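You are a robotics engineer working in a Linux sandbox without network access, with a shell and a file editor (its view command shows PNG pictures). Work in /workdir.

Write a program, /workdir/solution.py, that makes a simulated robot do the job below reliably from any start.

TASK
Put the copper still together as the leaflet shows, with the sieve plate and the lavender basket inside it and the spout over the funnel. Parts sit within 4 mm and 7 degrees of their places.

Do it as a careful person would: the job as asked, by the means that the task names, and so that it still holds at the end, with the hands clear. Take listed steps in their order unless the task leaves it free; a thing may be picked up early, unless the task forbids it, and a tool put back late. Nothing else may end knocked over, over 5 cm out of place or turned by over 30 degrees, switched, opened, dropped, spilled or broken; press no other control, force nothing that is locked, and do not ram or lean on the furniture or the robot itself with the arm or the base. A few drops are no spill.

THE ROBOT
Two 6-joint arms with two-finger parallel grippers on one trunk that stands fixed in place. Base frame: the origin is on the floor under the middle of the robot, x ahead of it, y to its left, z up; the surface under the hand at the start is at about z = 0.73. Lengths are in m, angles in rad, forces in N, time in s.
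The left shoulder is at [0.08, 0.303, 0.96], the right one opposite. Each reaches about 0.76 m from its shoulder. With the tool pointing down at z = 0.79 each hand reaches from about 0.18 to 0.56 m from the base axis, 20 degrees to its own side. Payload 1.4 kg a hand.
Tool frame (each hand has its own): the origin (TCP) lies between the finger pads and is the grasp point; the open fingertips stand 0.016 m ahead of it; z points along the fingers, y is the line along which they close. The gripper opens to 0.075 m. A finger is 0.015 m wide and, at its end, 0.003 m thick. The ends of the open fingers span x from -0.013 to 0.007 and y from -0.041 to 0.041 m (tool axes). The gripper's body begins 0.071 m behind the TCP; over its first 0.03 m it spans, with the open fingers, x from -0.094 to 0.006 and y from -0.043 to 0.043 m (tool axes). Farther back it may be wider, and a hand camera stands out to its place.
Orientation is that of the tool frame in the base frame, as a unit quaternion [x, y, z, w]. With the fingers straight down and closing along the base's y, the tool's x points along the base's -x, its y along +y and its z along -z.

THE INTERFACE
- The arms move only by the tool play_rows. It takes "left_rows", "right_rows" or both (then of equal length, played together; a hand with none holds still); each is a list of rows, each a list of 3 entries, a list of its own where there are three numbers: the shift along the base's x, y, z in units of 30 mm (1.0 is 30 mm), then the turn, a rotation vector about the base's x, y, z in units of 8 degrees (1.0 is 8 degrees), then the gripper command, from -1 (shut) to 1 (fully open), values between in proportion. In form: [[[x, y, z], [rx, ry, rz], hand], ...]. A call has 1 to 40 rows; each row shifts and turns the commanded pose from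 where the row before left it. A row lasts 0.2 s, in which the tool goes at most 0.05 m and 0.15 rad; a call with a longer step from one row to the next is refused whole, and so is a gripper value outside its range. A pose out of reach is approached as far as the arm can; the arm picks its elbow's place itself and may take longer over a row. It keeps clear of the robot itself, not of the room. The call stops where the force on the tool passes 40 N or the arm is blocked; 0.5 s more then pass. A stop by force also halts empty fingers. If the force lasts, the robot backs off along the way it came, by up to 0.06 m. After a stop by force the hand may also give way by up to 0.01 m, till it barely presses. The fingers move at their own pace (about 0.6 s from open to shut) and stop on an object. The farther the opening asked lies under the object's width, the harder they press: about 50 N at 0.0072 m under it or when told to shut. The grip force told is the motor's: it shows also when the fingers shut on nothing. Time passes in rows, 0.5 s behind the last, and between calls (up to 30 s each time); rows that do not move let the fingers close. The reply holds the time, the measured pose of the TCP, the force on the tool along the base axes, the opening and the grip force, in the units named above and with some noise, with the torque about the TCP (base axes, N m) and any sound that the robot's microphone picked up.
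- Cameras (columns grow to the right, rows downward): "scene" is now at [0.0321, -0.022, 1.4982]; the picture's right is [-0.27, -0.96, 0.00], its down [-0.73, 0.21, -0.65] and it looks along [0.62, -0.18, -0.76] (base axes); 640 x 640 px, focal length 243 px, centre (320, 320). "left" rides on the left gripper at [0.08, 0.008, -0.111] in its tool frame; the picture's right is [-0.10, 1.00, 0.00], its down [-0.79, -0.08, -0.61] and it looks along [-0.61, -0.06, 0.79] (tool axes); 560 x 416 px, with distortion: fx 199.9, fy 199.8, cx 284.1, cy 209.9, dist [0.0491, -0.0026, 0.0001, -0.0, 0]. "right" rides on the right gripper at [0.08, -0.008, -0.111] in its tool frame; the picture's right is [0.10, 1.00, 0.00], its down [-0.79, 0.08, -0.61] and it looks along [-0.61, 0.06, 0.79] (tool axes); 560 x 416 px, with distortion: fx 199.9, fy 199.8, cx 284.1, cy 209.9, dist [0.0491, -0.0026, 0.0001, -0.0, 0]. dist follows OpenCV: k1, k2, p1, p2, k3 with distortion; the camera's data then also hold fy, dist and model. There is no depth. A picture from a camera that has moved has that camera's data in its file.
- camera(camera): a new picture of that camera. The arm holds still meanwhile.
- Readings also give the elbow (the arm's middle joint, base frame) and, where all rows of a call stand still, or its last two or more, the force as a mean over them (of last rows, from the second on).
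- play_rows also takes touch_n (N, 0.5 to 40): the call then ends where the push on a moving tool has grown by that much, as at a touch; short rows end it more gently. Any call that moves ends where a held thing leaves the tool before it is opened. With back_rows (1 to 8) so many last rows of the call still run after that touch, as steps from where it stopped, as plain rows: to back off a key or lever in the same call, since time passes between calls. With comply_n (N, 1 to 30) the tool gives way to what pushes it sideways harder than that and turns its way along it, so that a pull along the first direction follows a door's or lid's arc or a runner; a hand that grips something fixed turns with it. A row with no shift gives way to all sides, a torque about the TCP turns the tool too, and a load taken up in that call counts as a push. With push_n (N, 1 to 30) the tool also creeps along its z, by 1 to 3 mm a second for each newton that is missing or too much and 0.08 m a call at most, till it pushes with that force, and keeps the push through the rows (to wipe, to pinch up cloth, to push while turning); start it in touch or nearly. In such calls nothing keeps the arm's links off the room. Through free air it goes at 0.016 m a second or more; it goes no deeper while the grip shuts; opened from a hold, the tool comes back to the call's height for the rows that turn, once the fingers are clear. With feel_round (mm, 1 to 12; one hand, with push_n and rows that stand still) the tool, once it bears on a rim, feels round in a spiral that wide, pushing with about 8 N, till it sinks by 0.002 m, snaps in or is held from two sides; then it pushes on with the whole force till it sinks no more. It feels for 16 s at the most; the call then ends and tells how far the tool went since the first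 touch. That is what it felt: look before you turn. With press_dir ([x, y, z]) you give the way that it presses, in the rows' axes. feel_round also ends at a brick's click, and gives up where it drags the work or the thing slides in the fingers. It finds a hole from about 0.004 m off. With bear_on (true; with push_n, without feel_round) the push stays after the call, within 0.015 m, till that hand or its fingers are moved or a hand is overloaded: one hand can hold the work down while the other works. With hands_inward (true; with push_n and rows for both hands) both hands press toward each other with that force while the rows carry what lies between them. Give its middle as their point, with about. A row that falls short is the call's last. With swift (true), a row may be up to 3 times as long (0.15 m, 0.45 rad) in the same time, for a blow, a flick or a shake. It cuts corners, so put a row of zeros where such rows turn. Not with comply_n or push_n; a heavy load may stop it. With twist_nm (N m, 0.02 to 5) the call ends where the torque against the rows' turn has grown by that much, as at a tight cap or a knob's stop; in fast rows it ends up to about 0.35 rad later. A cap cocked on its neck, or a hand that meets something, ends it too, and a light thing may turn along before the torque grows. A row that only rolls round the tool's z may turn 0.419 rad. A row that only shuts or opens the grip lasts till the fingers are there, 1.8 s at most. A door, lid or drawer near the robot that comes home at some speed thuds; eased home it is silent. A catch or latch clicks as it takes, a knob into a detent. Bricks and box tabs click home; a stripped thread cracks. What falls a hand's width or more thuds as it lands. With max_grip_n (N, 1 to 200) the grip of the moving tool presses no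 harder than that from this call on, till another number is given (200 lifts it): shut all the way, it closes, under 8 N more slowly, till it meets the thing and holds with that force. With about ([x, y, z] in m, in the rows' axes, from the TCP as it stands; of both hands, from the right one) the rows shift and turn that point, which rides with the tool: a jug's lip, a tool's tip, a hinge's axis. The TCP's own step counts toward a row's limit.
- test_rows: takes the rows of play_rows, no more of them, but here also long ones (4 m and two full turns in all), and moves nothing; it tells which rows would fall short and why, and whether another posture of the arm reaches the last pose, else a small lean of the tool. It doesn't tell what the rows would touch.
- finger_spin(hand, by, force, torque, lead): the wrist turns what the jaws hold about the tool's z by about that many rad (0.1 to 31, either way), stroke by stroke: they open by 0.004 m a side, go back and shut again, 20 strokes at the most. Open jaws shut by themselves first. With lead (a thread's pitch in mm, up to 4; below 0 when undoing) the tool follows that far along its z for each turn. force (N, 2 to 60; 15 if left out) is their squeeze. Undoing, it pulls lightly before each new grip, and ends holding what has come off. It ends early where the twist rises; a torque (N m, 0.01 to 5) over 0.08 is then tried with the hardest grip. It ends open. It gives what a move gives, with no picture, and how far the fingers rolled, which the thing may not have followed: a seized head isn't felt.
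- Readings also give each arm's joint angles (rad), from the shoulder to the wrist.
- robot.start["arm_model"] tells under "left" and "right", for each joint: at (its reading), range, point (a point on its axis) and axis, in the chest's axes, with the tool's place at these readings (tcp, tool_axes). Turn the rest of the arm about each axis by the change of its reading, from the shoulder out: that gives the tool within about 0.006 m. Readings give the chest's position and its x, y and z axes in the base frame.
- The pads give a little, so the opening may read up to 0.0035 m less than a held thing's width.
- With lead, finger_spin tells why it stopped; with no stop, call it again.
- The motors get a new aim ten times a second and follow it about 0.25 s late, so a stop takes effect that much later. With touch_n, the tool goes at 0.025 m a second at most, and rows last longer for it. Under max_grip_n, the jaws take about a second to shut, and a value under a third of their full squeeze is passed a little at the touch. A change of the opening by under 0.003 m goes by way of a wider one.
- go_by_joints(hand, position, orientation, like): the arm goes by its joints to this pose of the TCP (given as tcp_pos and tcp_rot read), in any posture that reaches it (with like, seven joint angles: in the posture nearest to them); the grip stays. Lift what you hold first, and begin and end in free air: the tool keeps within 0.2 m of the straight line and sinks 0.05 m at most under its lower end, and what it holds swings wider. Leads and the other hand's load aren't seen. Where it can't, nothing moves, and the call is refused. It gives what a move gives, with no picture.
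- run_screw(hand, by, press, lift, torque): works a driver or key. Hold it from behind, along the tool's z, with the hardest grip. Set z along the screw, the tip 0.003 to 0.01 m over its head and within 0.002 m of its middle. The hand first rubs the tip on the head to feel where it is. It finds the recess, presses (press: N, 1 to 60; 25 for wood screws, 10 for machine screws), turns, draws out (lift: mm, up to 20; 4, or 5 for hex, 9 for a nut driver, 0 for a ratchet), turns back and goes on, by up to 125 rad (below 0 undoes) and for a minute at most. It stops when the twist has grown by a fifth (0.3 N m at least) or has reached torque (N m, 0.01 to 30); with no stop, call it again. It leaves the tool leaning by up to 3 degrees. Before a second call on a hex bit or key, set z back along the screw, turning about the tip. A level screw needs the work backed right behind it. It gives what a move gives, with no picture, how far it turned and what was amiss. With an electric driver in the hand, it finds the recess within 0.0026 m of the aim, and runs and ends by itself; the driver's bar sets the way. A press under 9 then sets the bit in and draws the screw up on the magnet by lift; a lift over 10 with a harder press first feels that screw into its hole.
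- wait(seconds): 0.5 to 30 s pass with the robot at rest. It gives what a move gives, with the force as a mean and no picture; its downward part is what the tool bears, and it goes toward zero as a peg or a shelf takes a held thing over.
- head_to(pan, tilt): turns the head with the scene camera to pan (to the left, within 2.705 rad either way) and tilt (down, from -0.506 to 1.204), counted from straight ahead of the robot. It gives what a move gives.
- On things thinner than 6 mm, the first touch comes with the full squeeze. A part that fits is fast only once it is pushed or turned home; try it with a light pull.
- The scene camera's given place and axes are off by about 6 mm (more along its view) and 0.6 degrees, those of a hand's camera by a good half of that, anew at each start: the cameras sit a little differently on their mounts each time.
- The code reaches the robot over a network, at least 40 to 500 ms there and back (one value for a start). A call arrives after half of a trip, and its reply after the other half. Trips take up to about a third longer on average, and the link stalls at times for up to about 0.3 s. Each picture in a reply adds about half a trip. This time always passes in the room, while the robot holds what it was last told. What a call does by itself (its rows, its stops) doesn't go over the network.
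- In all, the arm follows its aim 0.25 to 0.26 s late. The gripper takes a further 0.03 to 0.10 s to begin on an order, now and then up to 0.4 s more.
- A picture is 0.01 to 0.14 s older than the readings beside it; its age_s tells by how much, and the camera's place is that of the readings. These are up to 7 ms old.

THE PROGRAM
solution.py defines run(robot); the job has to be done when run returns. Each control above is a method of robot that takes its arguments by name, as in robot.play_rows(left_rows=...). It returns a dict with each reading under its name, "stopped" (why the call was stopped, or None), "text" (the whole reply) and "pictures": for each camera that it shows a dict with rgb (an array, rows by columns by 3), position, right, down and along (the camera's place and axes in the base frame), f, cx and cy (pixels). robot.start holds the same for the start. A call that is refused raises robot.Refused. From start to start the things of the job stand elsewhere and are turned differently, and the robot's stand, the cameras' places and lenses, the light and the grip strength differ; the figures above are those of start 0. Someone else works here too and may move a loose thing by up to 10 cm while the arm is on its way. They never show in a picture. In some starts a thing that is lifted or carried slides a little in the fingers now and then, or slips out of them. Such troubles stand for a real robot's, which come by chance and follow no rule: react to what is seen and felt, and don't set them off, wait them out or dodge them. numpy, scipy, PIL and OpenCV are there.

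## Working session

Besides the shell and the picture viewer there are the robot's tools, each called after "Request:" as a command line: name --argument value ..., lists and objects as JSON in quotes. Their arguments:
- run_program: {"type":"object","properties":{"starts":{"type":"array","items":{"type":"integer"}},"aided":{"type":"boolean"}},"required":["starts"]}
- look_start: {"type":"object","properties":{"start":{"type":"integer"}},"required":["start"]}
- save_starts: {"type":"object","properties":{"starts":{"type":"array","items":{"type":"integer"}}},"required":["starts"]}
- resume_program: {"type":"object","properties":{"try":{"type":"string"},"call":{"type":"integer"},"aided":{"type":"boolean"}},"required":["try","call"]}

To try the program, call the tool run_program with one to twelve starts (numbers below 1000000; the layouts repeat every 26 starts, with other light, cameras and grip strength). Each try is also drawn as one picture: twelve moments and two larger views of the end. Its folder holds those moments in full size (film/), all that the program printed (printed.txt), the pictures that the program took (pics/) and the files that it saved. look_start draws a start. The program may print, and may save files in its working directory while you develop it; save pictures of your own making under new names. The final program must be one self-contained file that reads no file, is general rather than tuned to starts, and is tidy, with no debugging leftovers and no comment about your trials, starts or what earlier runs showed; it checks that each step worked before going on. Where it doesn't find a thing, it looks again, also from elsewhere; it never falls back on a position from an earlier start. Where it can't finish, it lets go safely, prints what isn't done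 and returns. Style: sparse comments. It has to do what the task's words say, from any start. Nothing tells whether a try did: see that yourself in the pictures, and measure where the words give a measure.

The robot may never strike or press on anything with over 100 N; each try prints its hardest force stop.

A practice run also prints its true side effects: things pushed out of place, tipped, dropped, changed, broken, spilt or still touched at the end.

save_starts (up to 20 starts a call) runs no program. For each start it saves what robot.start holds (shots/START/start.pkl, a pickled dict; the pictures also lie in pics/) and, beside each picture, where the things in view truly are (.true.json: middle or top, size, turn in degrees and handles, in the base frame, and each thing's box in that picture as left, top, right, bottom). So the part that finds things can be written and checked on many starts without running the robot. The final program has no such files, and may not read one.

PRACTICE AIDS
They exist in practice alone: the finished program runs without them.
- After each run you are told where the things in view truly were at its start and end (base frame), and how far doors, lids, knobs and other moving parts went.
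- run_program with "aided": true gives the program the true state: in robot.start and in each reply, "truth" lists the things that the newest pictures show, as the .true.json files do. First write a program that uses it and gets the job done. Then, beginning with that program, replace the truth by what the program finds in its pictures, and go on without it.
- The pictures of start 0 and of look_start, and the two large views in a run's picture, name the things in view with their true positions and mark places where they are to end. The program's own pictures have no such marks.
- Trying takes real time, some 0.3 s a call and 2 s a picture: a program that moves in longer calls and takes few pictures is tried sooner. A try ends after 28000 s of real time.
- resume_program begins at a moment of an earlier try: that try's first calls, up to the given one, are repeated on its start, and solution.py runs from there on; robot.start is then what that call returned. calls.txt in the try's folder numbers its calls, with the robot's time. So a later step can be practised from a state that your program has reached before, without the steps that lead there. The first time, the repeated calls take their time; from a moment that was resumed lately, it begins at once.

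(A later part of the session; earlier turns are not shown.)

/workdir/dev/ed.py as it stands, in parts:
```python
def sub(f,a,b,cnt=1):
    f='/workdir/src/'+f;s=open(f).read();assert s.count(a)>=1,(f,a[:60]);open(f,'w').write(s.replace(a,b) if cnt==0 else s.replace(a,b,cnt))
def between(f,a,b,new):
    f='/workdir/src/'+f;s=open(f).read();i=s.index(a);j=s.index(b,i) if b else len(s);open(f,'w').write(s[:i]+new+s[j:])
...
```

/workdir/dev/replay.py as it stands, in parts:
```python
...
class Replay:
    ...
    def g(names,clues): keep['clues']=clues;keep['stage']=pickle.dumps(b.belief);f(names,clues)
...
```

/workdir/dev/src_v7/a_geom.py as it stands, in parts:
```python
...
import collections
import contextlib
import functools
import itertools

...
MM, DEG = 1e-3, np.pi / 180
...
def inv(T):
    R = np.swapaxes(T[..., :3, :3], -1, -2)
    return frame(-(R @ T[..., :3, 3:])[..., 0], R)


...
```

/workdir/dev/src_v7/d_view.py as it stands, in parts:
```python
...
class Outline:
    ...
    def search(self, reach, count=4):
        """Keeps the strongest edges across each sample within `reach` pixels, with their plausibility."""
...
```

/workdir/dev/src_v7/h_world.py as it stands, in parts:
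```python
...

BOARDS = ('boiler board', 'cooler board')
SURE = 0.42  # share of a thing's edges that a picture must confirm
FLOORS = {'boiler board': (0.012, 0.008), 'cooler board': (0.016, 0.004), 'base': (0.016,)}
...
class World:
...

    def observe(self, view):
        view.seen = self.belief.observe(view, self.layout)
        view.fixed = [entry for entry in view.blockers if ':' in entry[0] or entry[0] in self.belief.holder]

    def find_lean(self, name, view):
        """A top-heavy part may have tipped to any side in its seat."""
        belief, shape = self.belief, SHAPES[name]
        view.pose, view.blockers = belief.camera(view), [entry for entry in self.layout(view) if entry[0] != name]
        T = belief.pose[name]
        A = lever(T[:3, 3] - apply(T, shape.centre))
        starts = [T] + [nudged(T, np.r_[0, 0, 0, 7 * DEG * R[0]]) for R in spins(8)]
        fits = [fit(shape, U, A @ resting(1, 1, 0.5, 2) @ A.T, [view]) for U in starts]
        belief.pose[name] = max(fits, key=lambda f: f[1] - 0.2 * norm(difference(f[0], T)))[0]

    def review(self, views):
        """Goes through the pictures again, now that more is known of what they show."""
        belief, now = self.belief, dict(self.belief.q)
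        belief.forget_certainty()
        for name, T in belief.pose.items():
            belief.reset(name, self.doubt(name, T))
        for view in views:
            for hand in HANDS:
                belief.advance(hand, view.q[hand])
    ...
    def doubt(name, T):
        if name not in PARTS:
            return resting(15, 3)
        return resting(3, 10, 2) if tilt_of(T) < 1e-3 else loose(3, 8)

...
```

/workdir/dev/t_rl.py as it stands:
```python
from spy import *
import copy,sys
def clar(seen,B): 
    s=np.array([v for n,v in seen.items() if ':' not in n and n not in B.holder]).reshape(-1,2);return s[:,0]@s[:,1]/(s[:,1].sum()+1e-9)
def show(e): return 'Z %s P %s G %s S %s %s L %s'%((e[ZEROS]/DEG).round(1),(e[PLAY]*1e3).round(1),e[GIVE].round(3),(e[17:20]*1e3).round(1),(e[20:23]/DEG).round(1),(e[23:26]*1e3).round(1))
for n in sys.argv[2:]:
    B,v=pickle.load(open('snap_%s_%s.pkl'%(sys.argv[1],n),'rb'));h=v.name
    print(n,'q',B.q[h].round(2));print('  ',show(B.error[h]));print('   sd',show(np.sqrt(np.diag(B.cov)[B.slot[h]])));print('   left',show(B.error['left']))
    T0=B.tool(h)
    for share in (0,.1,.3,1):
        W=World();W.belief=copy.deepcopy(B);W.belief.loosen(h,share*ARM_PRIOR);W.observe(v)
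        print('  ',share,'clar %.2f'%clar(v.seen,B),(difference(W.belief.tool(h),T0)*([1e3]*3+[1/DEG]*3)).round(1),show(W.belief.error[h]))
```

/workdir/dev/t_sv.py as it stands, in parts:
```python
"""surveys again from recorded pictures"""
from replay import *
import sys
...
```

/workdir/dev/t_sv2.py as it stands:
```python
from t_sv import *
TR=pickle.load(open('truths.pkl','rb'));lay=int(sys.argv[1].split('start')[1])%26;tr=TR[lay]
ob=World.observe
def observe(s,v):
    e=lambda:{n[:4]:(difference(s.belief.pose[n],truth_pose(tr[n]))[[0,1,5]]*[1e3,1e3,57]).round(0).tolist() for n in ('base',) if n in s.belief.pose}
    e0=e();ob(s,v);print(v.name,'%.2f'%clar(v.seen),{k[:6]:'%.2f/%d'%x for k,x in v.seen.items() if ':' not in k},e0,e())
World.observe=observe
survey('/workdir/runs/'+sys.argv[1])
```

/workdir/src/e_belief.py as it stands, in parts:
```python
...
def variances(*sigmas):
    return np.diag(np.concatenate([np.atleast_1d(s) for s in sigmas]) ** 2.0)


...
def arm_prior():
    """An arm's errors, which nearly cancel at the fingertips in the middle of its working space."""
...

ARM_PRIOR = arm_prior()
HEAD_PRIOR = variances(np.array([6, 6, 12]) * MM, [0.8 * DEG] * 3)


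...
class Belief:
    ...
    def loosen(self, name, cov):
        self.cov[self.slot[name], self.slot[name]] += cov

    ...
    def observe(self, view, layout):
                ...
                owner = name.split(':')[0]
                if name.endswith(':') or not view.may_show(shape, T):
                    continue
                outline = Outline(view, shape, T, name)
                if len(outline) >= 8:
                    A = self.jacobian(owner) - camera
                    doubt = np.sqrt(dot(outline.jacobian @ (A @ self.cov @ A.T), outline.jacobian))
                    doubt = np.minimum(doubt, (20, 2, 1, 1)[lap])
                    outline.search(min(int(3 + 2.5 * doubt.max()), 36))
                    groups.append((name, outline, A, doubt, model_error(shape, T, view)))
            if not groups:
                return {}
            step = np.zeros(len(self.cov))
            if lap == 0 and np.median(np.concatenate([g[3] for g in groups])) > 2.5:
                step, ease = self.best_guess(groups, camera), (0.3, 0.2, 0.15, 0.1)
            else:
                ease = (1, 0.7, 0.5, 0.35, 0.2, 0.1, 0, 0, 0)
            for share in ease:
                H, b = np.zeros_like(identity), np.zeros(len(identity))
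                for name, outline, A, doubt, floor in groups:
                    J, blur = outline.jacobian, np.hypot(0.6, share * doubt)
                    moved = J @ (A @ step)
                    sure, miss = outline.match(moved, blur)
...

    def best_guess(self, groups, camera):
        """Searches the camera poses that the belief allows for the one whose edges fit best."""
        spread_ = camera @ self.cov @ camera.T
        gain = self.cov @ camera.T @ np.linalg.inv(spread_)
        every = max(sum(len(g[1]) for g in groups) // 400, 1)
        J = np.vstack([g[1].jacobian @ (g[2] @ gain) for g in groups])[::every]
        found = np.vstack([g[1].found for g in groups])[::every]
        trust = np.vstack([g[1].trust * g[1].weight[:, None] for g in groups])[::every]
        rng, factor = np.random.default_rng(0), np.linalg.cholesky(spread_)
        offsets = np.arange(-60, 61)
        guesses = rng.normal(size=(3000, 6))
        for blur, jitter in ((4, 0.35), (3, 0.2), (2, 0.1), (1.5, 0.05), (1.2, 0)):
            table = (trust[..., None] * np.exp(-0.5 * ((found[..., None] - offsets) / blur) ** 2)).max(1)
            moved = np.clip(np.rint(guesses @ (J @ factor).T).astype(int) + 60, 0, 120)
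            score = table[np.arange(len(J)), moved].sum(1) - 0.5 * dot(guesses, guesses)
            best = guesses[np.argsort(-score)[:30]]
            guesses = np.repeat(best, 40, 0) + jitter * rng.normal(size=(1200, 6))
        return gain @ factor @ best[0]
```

```bash
cd /workdir/dev; python - <<'E'
from ed import *
sub(B,"outline.search(min(int(3 + 2.5 * doubt.max()), 36))","outline.search(min(int(3 + 2.5 * doubt.max()), 50), 4 + int(doubt.max() / 6))")
sub(B,"step, ease = self.best_guess(groups, camera), (0.3, 0.2, 0.15, 0.1)","step, ease = self.best_guess(groups), (0.3, 0.2, 0.15, 0.1)")
between(B,"    def best_guess(","        every =",'''    def best_guess(self, groups):
        """Searches the poses of the chief thing before the camera for the one at which all edges fit best."""
        chief = max(groups, key=lambda g: np.minimum(g[3], 8) @ g[1].weight)[2]
        spread_ = chief @ self.cov @ chief.T + 1e-12 * np.eye(6)
        gain = self.cov @ chief.T @ np.linalg.inv(spread_)
''')
between(W,"    def observe(self, view):","    def find_lean",'''    def observe(self, view):
        """Fits the belief to a picture. Where that leaves most of it unexplained, the arm may not be as believed."""
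        belief, before = self.belief, copy.deepcopy(vars(self.belief))
        view.seen = belief.observe(view, self.layout)
        if view.name in HANDS and self.clarity(view.seen) < 0.48:
            first = dict(vars(belief)), dict(vars(view))
            vars(belief).update(before)
            belief.loosen(view.name, ARM_UPSET)
            view.seen = belief.observe(view, self.layout)
            print('relock %.2f -> %.2f' % (self.clarity(first[1]['seen']), self.clarity(view.seen))) if DEBUG else 0  #dev
            if not max(self.clarity(first[1]['seen']) + 0.1, 0.52) < self.clarity(view.seen) < 1:
                vars(belief).update(first[0])
                vars(view).update(first[1])
        view.fixed = [entry for entry in view.blockers if ':' in entry[0] or entry[0] in belief.holder]

    def clarity(self, seen):
        """The share of the resting things' edges that was found; 1 if there are too few to judge by."""
        resting_ = [value for name, value in seen.items() if ':' not in name and name not in self.belief.holder]
        support, edges = np.reshape(resting_, (-1, 2)).T
        return support @ edges / edges.sum() if edges.sum() - edges.max(initial=0) > 50 else 1

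''')
sub(B,"ARM_PRIOR = arm_prior()\n","ARM_PRIOR = arm_prior()\nARM_UPSET = 0.1 * ARM_PRIOR + variances([0] * 6, [1.3 * DEG] * 6, [0] * 18)\n")
sub('a_geom.py',"import contextlib\n","import contextlib\nimport copy\n")
sub(W,"\nBOARDS = ","\nDEBUG = False  #dev\nBOARDS = ")
E
sed -i 's/^from replay import \*/from replay import *\nimport core;core.DEBUG=True/' t_sv.py; sed -i 's/^from spy import \*/from spy import *\nimport core;core.DEBUG=True/' t_rl.py
python t_sv2.py 022_start15 | head -16 | cut -c1-200;  python t_sv2.py 019_start8 | head -15 | cut -c1-200
```

```text
Traceback (most recent call last):
  File "/workdir/dev/t_sv2.py", line 8, in <module>
    survey('/workdir/runs/'+sys.argv[1])
    ~~~~~~^^^^^^^^^^^^^^^^^^^^^^^^^^^^^^
  File "/workdir/dev/t_sv.py", line 16, in survey
    W.review(views);b.first=[v.seen for v in views];W.review(views);clues=[Clues(v) for v in views];W.find_fixtures(clues);W.find_boards(clues);W.review(views)
    ~~~~~~~~^^^^^^^
  File "h_world.py", line 116, in review
  File "/workdir/dev/t_sv2.py", line 6, in observe
    e0=e();ob(s,v);print(v.name,'%.2f'%clar(v.seen),{k[:6]:'%.2f/%d'%x for k,x in v.seen.items() if ':' not in k},e0,e())
           ~~^^^^^
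  File "h_world.py", line 79, in observe
  File "e_belief.py", line 222, in observe
  File "e_belief.py", line 254, in best_guess
ValueError: all the input array dimensions except for the concatenation axis must match exactly, but along dimension 1, the array at index 0 has size 6 and the array at index 1 has size 5
Traceback (most recent call last):
  File "/workdir/dev/t_sv2.py", line 8, in <module>
    survey('/workdir/runs/'+sys.argv[1])
    ~~~~~~^^^^^^^^^^^^^^^^^^^^^^^^^^^^^^
  File "/workdir/dev/t_sv.py", line 16, in survey
    W.review(views);b.first=[v.seen for v in views];W.review(views);clues=[Clues(v) for v in views];W.find_fixtures(clues);W.find_boards(clues);W.review(views)
    ~~~~~~~~^^^^^^^
  File "h_world.py", line 116, in review
  File "/workdir/dev/t_sv2.py", line 6, in observe
    e0=e();ob(s,v);print(v.name,'%.2f'%clar(v.seen),{k[:6]:'%.2f/%d'%x for k,x in v.seen.items() if ':' not in k},e0,e())
           ~~^^^^^
  File "h_world.py", line 79, in observe
  File "e_belief.py", line 222, in observe
  File "e_belief.py", line 254, in best_guess
ValueError: all the input array dimensions except for the concatenation axis must match exactly, but along dimension 1, the array at index 0 has size 6 and the array at index 1 has size 5
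```

```bash
cd /workdir; ls; ls src dev; wc -l src/*; cat src/e_belief.py
```

```text
dev
lay.py
pics
runs
shots
solution.py
src
start0
dev:
__pycache__
arm3.py
cal1.py
calib0.py
cls.py
colours.pkl
colours.py
core.py
crops.py
data.py
dg.py
ed.py
errfit.py
errfit2.py
errfit3.py
ex.py
fit1.pkl
fitfinger.py
fitshape.py
gr.py
info1.pkl
kin0.py
lag.py
lg.py
m.py
meas_026_start2.pkl
meas_026_start7.pkl
mk.py
mkworlds.py
mont.py
mont2.py
ov.py
ov2.py
replay.py
room.py
room2.py
room3.py
room4.py
runsA
runsB
sfm.py
shapes0.py
show.py
snap_026_start7_303.pkl
snap_026_start7_305.pkl
snap_026_start7_307.pkl
snap_026_start7_329.pkl
snap_026_start7_371.pkl
snap_026_start7_421.pkl
spy.py
src_v1
src_v2
src_v3
src_v4
src_v5
src_v6
src_v7
st.py
st2.py
stub.py
sw.pkl
sw2.pkl
t_att.py
t_b2.py
t_big.py
t_bt.py
t_cam.py
t_clar.py
t_creep.py
t_drift.py
t_e.py
t_fall.py
t_g.py
t_id.py
t_lens.py
t_log.py
t_meas.py
t_mount.py
t_p8.py
t_p9.py
t_plan.py
t_plan2.py
t_plan3.py
t_press.py
t_ref.py
t_rl.py
t_route.py
t_rp.py
t_seed.py
t_slide.py
t_small.py
t_small0.py
t_sup.py
t_sv.py
t_sv2.py
t_sw.py
t_sw2.py
t_sw3.py
t_sw4.py
t_sw5.py
t_sw6.py
t_th.py
t_zoom.py
th.pkl
truths.pkl
vs.py
worlds
wr.py
x_fine.py
x_fric.py
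x_spiral.py
z.py
z2.py

src:
a_geom.py
b_arm.py
c_shapes.py
d_view.py
e_belief.py
f_rig.py
g_find.py
h_world.py
i_plan.py
j_task.py
   345 src/a_geom.py
    79 src/b_arm.py
   116 src/c_shapes.py
   173 src/d_view.py
   265 src/e_belief.py
    78 src/f_rig.py
   149 src/g_find.py
   433 src/h_world.py
   333 src/i_plan.py
   592 src/j_task.py
  2563 total


# ---------------------------------------------------------------- estimation

def variances(*sigmas):
    return np.diag(np.concatenate([np.atleast_1d(s) for s in sigmas]) ** 2.0)


def loose(shift, turn):
    return variances([shift * MM] * 3, [turn * DEG] * 3)


def resting(shift, yaw, height=0.1, tilt=0.1):
    return variances(np.array([shift, shift, height]) * MM, np.array([tilt, tilt, yaw]) * DEG)


def both(R):
    return np.kron(np.eye(2), R[:3, :3])


ZEROS, PLAY, GIVE, STAND, LENS = (slice(k, k + 6) for k in range(0, 30, 6))
BACKLASH, SLACK = 2.1e-3, np.array([1.8, 0.8, 1.2, 1.5, 1.2, 1.2]) * 1e-3
COMPLIANCE, USUAL_STAND = np.array([0.011, 0.009, 0.052, 0.12, 0.08, 0.002]), np.array([MM, 0, -4 * MM, 0, -DEG, 0])


def arm_prior():
    """An arm's errors, which nearly cancel at the fingertips in the middle of its working space."""
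    q = inverse('left', frame((0.38, 0.3, 0.9), DOWN))[0]
    points, axes, T = chain('left', q)
    swing, A = cross(axes, T[:3, 3] - points).T, np.eye(30)
    A[STAND][:3, ZEROS], A[STAND][:3, GIVE] = -swing, -swing @ sag('left', q)
    A[STAND][:3, STAND][:, 3:] = skew(T[:3, 3] - points[0])
    return A @ variances(np.array([1, 1.2, 1.5, 3, 2.5, 2.5]) * DEG, SLACK, [0.004, 0.005, 0.015, 0.04, 0.05, 0.006],
                         np.array([4, 3, 3]) * MM, np.array([0.5, 0.5, 0.01]) * DEG,
                         np.array([2.5, 2.5, 4]) * MM, [0.3 * DEG] * 3) @ A.T


ARM_PRIOR = arm_prior()
ARM_UPSET = 0.1 * ARM_PRIOR + variances([0] * 6, [1.3 * DEG] * 6, [0] * 18)
HEAD_PRIOR = variances(np.array([6, 6, 12]) * MM, [0.8 * DEG] * 3)


def model_error(shape, T, view):
    """How wrong a fit may be however many edges it has. Size tells little of distance, and ovals little of pitch."""
    if shape in FINGERS.values():
        return lever(T[:3, 3]) @ loose(0.4, 6) @ lever(T[:3, 3]).T
    centre = apply(T, shape.centre)
    sight = centre - view.pose[:3, 3]
    cov = variances([0.08 * MM + 4e-4 * norm(sight)] * 3, [0.15 * MM / shape.radius] * 3)
    cov[:3, :3] += np.outer(sight, sight) * (0.7 * MM / shape.girth) ** 2
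    pitch = cross(unit(sight), T[:3, 2])
    cov[3:, 3:] += np.outer(pitch, pitch) * (2.5 * DEG * (0.021 / shape.radius) ** 2) ** 2
    return lever(centre) @ cov @ lever(centre).T


class Belief:
    """One Kalman filter over the arms' errors (joint zeros, play, sag, camera mount) and the poses of all things."""

    def __init__(self):
        self.error = {'left': np.zeros(30), 'right': np.zeros(30), 'scene': np.zeros(6)}
        self.q = {hand: np.zeros(6) for hand in HANDS}
        self.lag = {hand: 0.0 for hand in HANDS}
        self.pose, self.holder, self.slot, self.start, self.cov = {}, {}, {}, {}, np.zeros((0, 0))
        self.last_seen = {}
        self.forget_certainty()

    def forget_certainty(self):
        """Makes room for going through the same pictures again, without drifting from the nominal robot."""
        priors = {'left': ARM_PRIOR, 'right': ARM_PRIOR, 'scene': HEAD_PRIOR}
        if self.start:
            self.correct(-sum(self.cov[:, self.slot[name]] @ np.linalg.solve(prior, self.start[name])
                              for name, prior in priors.items()))
        for name, prior in priors.items():
            self.reset(name, prior)
            self.error[name][PLAY] = 0
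            self.start[name] = self.error[name].copy()

    def reset(self, name, cov):
        if name not in self.slot:
            self.slot[name] = slice(len(self.cov), len(self.cov) + len(cov))
            self.cov = np.pad(self.cov, (0, len(cov)))
        s = self.slot[name]
        self.cov[s], self.cov[:, s] = 0, 0
        self.cov[s, s] = cov

    def put(self, name, T, cov):
        self.pose[name] = T
        self.holder.pop(name, None)
        self.reset(name, cov)

    def drop(self, name):
        self.last_seen[name] = self.world(name)
        del self.pose[name]
        self.holder.pop(name, None)

    def loosen(self, name, cov):
        self.cov[self.slot[name], self.slot[name]] += cov

    def advance(self, hand, q):
        """Takes a new joint reading. The first joint lags by its backlash; other play is forgotten with distance."""
        keep = np.exp(-norm(q - self.q[hand]) / 0.3)
        s = np.arange(PLAY.start, PLAY.stop) + self.slot[hand].start
        self.lag[hand] = np.clip(self.lag[hand] + self.q[hand][0] - q[0], -BACKLASH, BACKLASH)
        self.q[hand] = q
        self.error[hand][PLAY] *= keep
        self.cov[s] *= keep
        self.cov[:, s] *= keep
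        self.cov[s, s] += (1 - keep ** 2) * SLACK ** 2

    def bend(self, hand, q):
        e = self.error[hand]
        return e[ZEROS] + e[PLAY] + sag(hand, q) @ (COMPLIANCE + e[GIVE]) + self.lag[hand] * np.eye(6)[0]

    def joints(self, hand):
        return self.q[hand] + self.bend(hand, self.q[hand])

    def reading_for(self, hand, joints):
        q = joints
        for _ in range(3):
            q = joints - self.bend(hand, q)
        return q

    def stand(self, hand):
        """Where the arm is really mounted, as a motion of its nominal place."""
        return nudged(frame(root(hand)), USUAL_STAND + self.error[hand][STAND]) @ frame(-root(hand))

    def tool(self, hand):
        return self.stand(hand) @ forward(hand, self.joints(hand))

    def lens(self, name):
        e = self.error[name][-6:]
        return frame(e[:3], rot(e[3:]))

    def world(self, name):
        return self.tool(self.holder[name]) @ self.pose[name] if name in self.holder else self.pose[name]

    def camera(self, view):
        return (self.tool(view.name) @ MOUNT[view.name] if view.name in HANDS else view.told) @ self.lens(view.name)

    def tool_jacobian(self, hand):
        points, axes, _ = chain(hand, self.joints(hand))
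        stand = self.stand(hand)
        points, axes = apply(stand, points), axes @ stand[:3, :3].T
        S = np.vstack([cross(points, axes).T, axes.T])
        A = np.zeros((6, len(self.cov)))
        A[:, self.slot[hand]] = np.hstack([S, S, S @ sag(hand, self.q[hand]), lever(points[0]), np.zeros((6, 6))])
        return A

    def camera_jacobian(self, view):
        A = self.tool_jacobian(view.name) if view.name in HANDS else np.zeros((6, len(self.cov)))
        stop = self.slot[view.name].stop
        A[:, stop - 6:stop] = lever(view.pose[:3, 3]) @ both(view.pose)
        return A

    def jacobian(self, name):
        """How the state twists a thing, or a hand, about the world's origin."""
        if name in HANDS:
            return self.tool_jacobian(name)
        hand = self.holder.get(name)
        A = self.tool_jacobian(hand) if hand else np.zeros((6, len(self.cov)))
        A[:, self.slot[name]] = lever(self.world(name)[:3, 3]) @ (both(self.tool(hand)) if hand else np.eye(6))
        return A

    def hand_over(self, name, hand):
        """From now on the thing rides with this hand, or rests in the world if there is none."""
        T, A = self.world(name), self.jacobian(name)
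        A = lever(-T[:3, 3]) @ (A - self.tool_jacobian(hand) if hand else A)
        self.holder.pop(name, None)
        if hand:
            self.holder[name] = hand
            T, A = inv(self.tool(hand)) @ T, both(self.tool(hand)).T @ A
        F = np.eye(len(self.cov))
        F[self.slot[name]] = A
        self.pose[name], self.cov = T, F @ self.cov @ F.T

    def correct(self, step):
        for name, s in self.slot.items():
            if name in self.error:
                self.error[name] += step[s]
            elif name in self.pose:
                self.pose[name] = nudged(self.pose[name], step[s])

    def measure(self, A, miss, noise):
        gain = np.linalg.solve(A @ self.cov @ A.T + noise, A @ self.cov).T
        self.cov = self.cov - gain @ A @ self.cov
        self.cov = (self.cov + self.cov.T) / 2
        self.correct(gain @ miss)

    def expect(self, name, T, noise, parent=None):
        """A thing should be at this pose, which is as uncertain as its parent's."""
        now, A = self.world(name), self.jacobian(name) - (self.jacobian(parent) if parent else 0)
        self.measure(lever(-now[:3, 3]) @ A, difference(T, now), noise)

    def centre_in_grip(self, name, point):
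        """This point of a held thing lies midway between the pads."""
        T, A = self.pose[name], np.zeros((1, len(self.cov)))
        A[0, self.slot[name]] = np.r_[Y, cross(T[:3, :3] @ point, Y)]
        self.loosen(name, np.outer(A[0, self.slot[name]], A[0, self.slot[name]]) * (2 * MM) ** 2)
        self.measure(A, -apply(T, point)[1:2], variances(0.25 * MM))

    def observe(self, view, layout):
        """Fits all things to the edges of a picture. `layout` lists name, shape and pose of what may be in it."""
        identity, total, seen = np.eye(len(self.cov)), np.zeros(len(self.cov)), {}
        for lap in range(4):
            view.pose, view.blockers = self.camera(view), layout(view)
            camera, groups = self.camera_jacobian(view), []
            for name, shape, T in view.blockers:
                owner = name.split(':')[0]
                if name.endswith(':') or not view.may_show(shape, T):
                    continue
                outline = Outline(view, shape, T, name)
                if len(outline) >= 8:
                    A = self.jacobian(owner) - camera
                    doubt = np.sqrt(dot(outline.jacobian @ (A @ self.cov @ A.T), outline.jacobian))
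                    doubt = np.minimum(doubt, (20, 2, 1, 1)[lap])
                    outline.search(min(int(3 + 2.5 * doubt.max()), 50), 4 + int(doubt.max() / 6))
                    groups.append((name, outline, A, doubt, model_error(shape, T, view)))
            if not groups:
                return {}
            step = np.zeros(len(self.cov))
            if lap == 0 and np.median(np.concatenate([g[3] for g in groups])) > 2.5:
                step, ease = self.best_guess(groups), (0.3, 0.2, 0.15, 0.1)
            else:
                ease = (1, 0.7, 0.5, 0.35, 0.2, 0.1, 0, 0, 0)
            for share in ease:
                H, b = np.zeros_like(identity), np.zeros(len(identity))
                for name, outline, A, doubt, floor in groups:
                    J, blur = outline.jacobian, np.hypot(0.6, share * doubt)
                    moved = J @ (A @ step)
                    sure, miss = outline.match(moved, blur)
                    weighted = J.T * sure / blur ** 2
                    damp = np.linalg.inv(np.eye(6) + weighted @ J @ floor)
                    H += A.T @ (damp @ weighted @ J) @ A
                    b += A.T @ (damp @ weighted @ (miss + moved + J @ (A @ total)))
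                posterior = np.linalg.solve(identity + self.cov @ H, self.cov)
                step = posterior @ b - total
            self.correct(step)
            total += step
            moves = {g[0]: g[1].jacobian @ (g[2] @ step) for g in groups}
            seen = {g[0]: (g[1].support(moves[g[0]]), g[1].weight.sum()) for g in groups}
            if max(np.percentile(abs(m), 80) for m in moves.values()) < 1.2 and ease[-1] == 0:
                break
        self.cov = (posterior + posterior.T) / 2
        view.pose, view.blockers = self.camera(view), layout(view)
        return seen

    def best_guess(self, groups):
        """Searches the poses of the chief thing before the camera for the one at which all edges fit best."""
        chief = max(groups, key=lambda g: np.minimum(g[3], 8) @ g[1].weight)[2]
        spread_ = chief @ self.cov @ chief.T + 1e-12 * np.eye(6)
        gain = self.cov @ chief.T @ np.linalg.inv(spread_)
        every = max(sum(len(g[1]) for g in groups) // 400, 1)
        J = np.vstack([g[1].jacobian @ (g[2] @ gain) for g in groups])[::every]
        found = np.vstack([g[1].found for g in groups])[::every]
        trust = np.vstack([g[1].trust * g[1].weight[:, None] for g in groups])[::every]
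        rng, factor = np.random.default_rng(0), np.linalg.cholesky(spread_)
        offsets = np.arange(-60, 61)
        guesses = rng.normal(size=(3000, 6))
        for blur, jitter in ((4, 0.35), (3, 0.2), (2, 0.1), (1.5, 0.05), (1.2, 0)):
            table = (trust[..., None] * np.exp(-0.5 * ((found[..., None] - offsets) / blur) ** 2)).max(1)
            moved = np.clip(np.rint(guesses @ (J @ factor).T).astype(int) + 60, 0, 120)
            score = table[np.arange(len(J)), moved].sum(1) - 0.5 * dot(guesses, guesses)
            best = guesses[np.argsort(-score)[:30]]
            guesses = np.repeat(best, 40, 0) + jitter * rng.normal(size=(1200, 6))
        return gain @ factor @ best[0]
```

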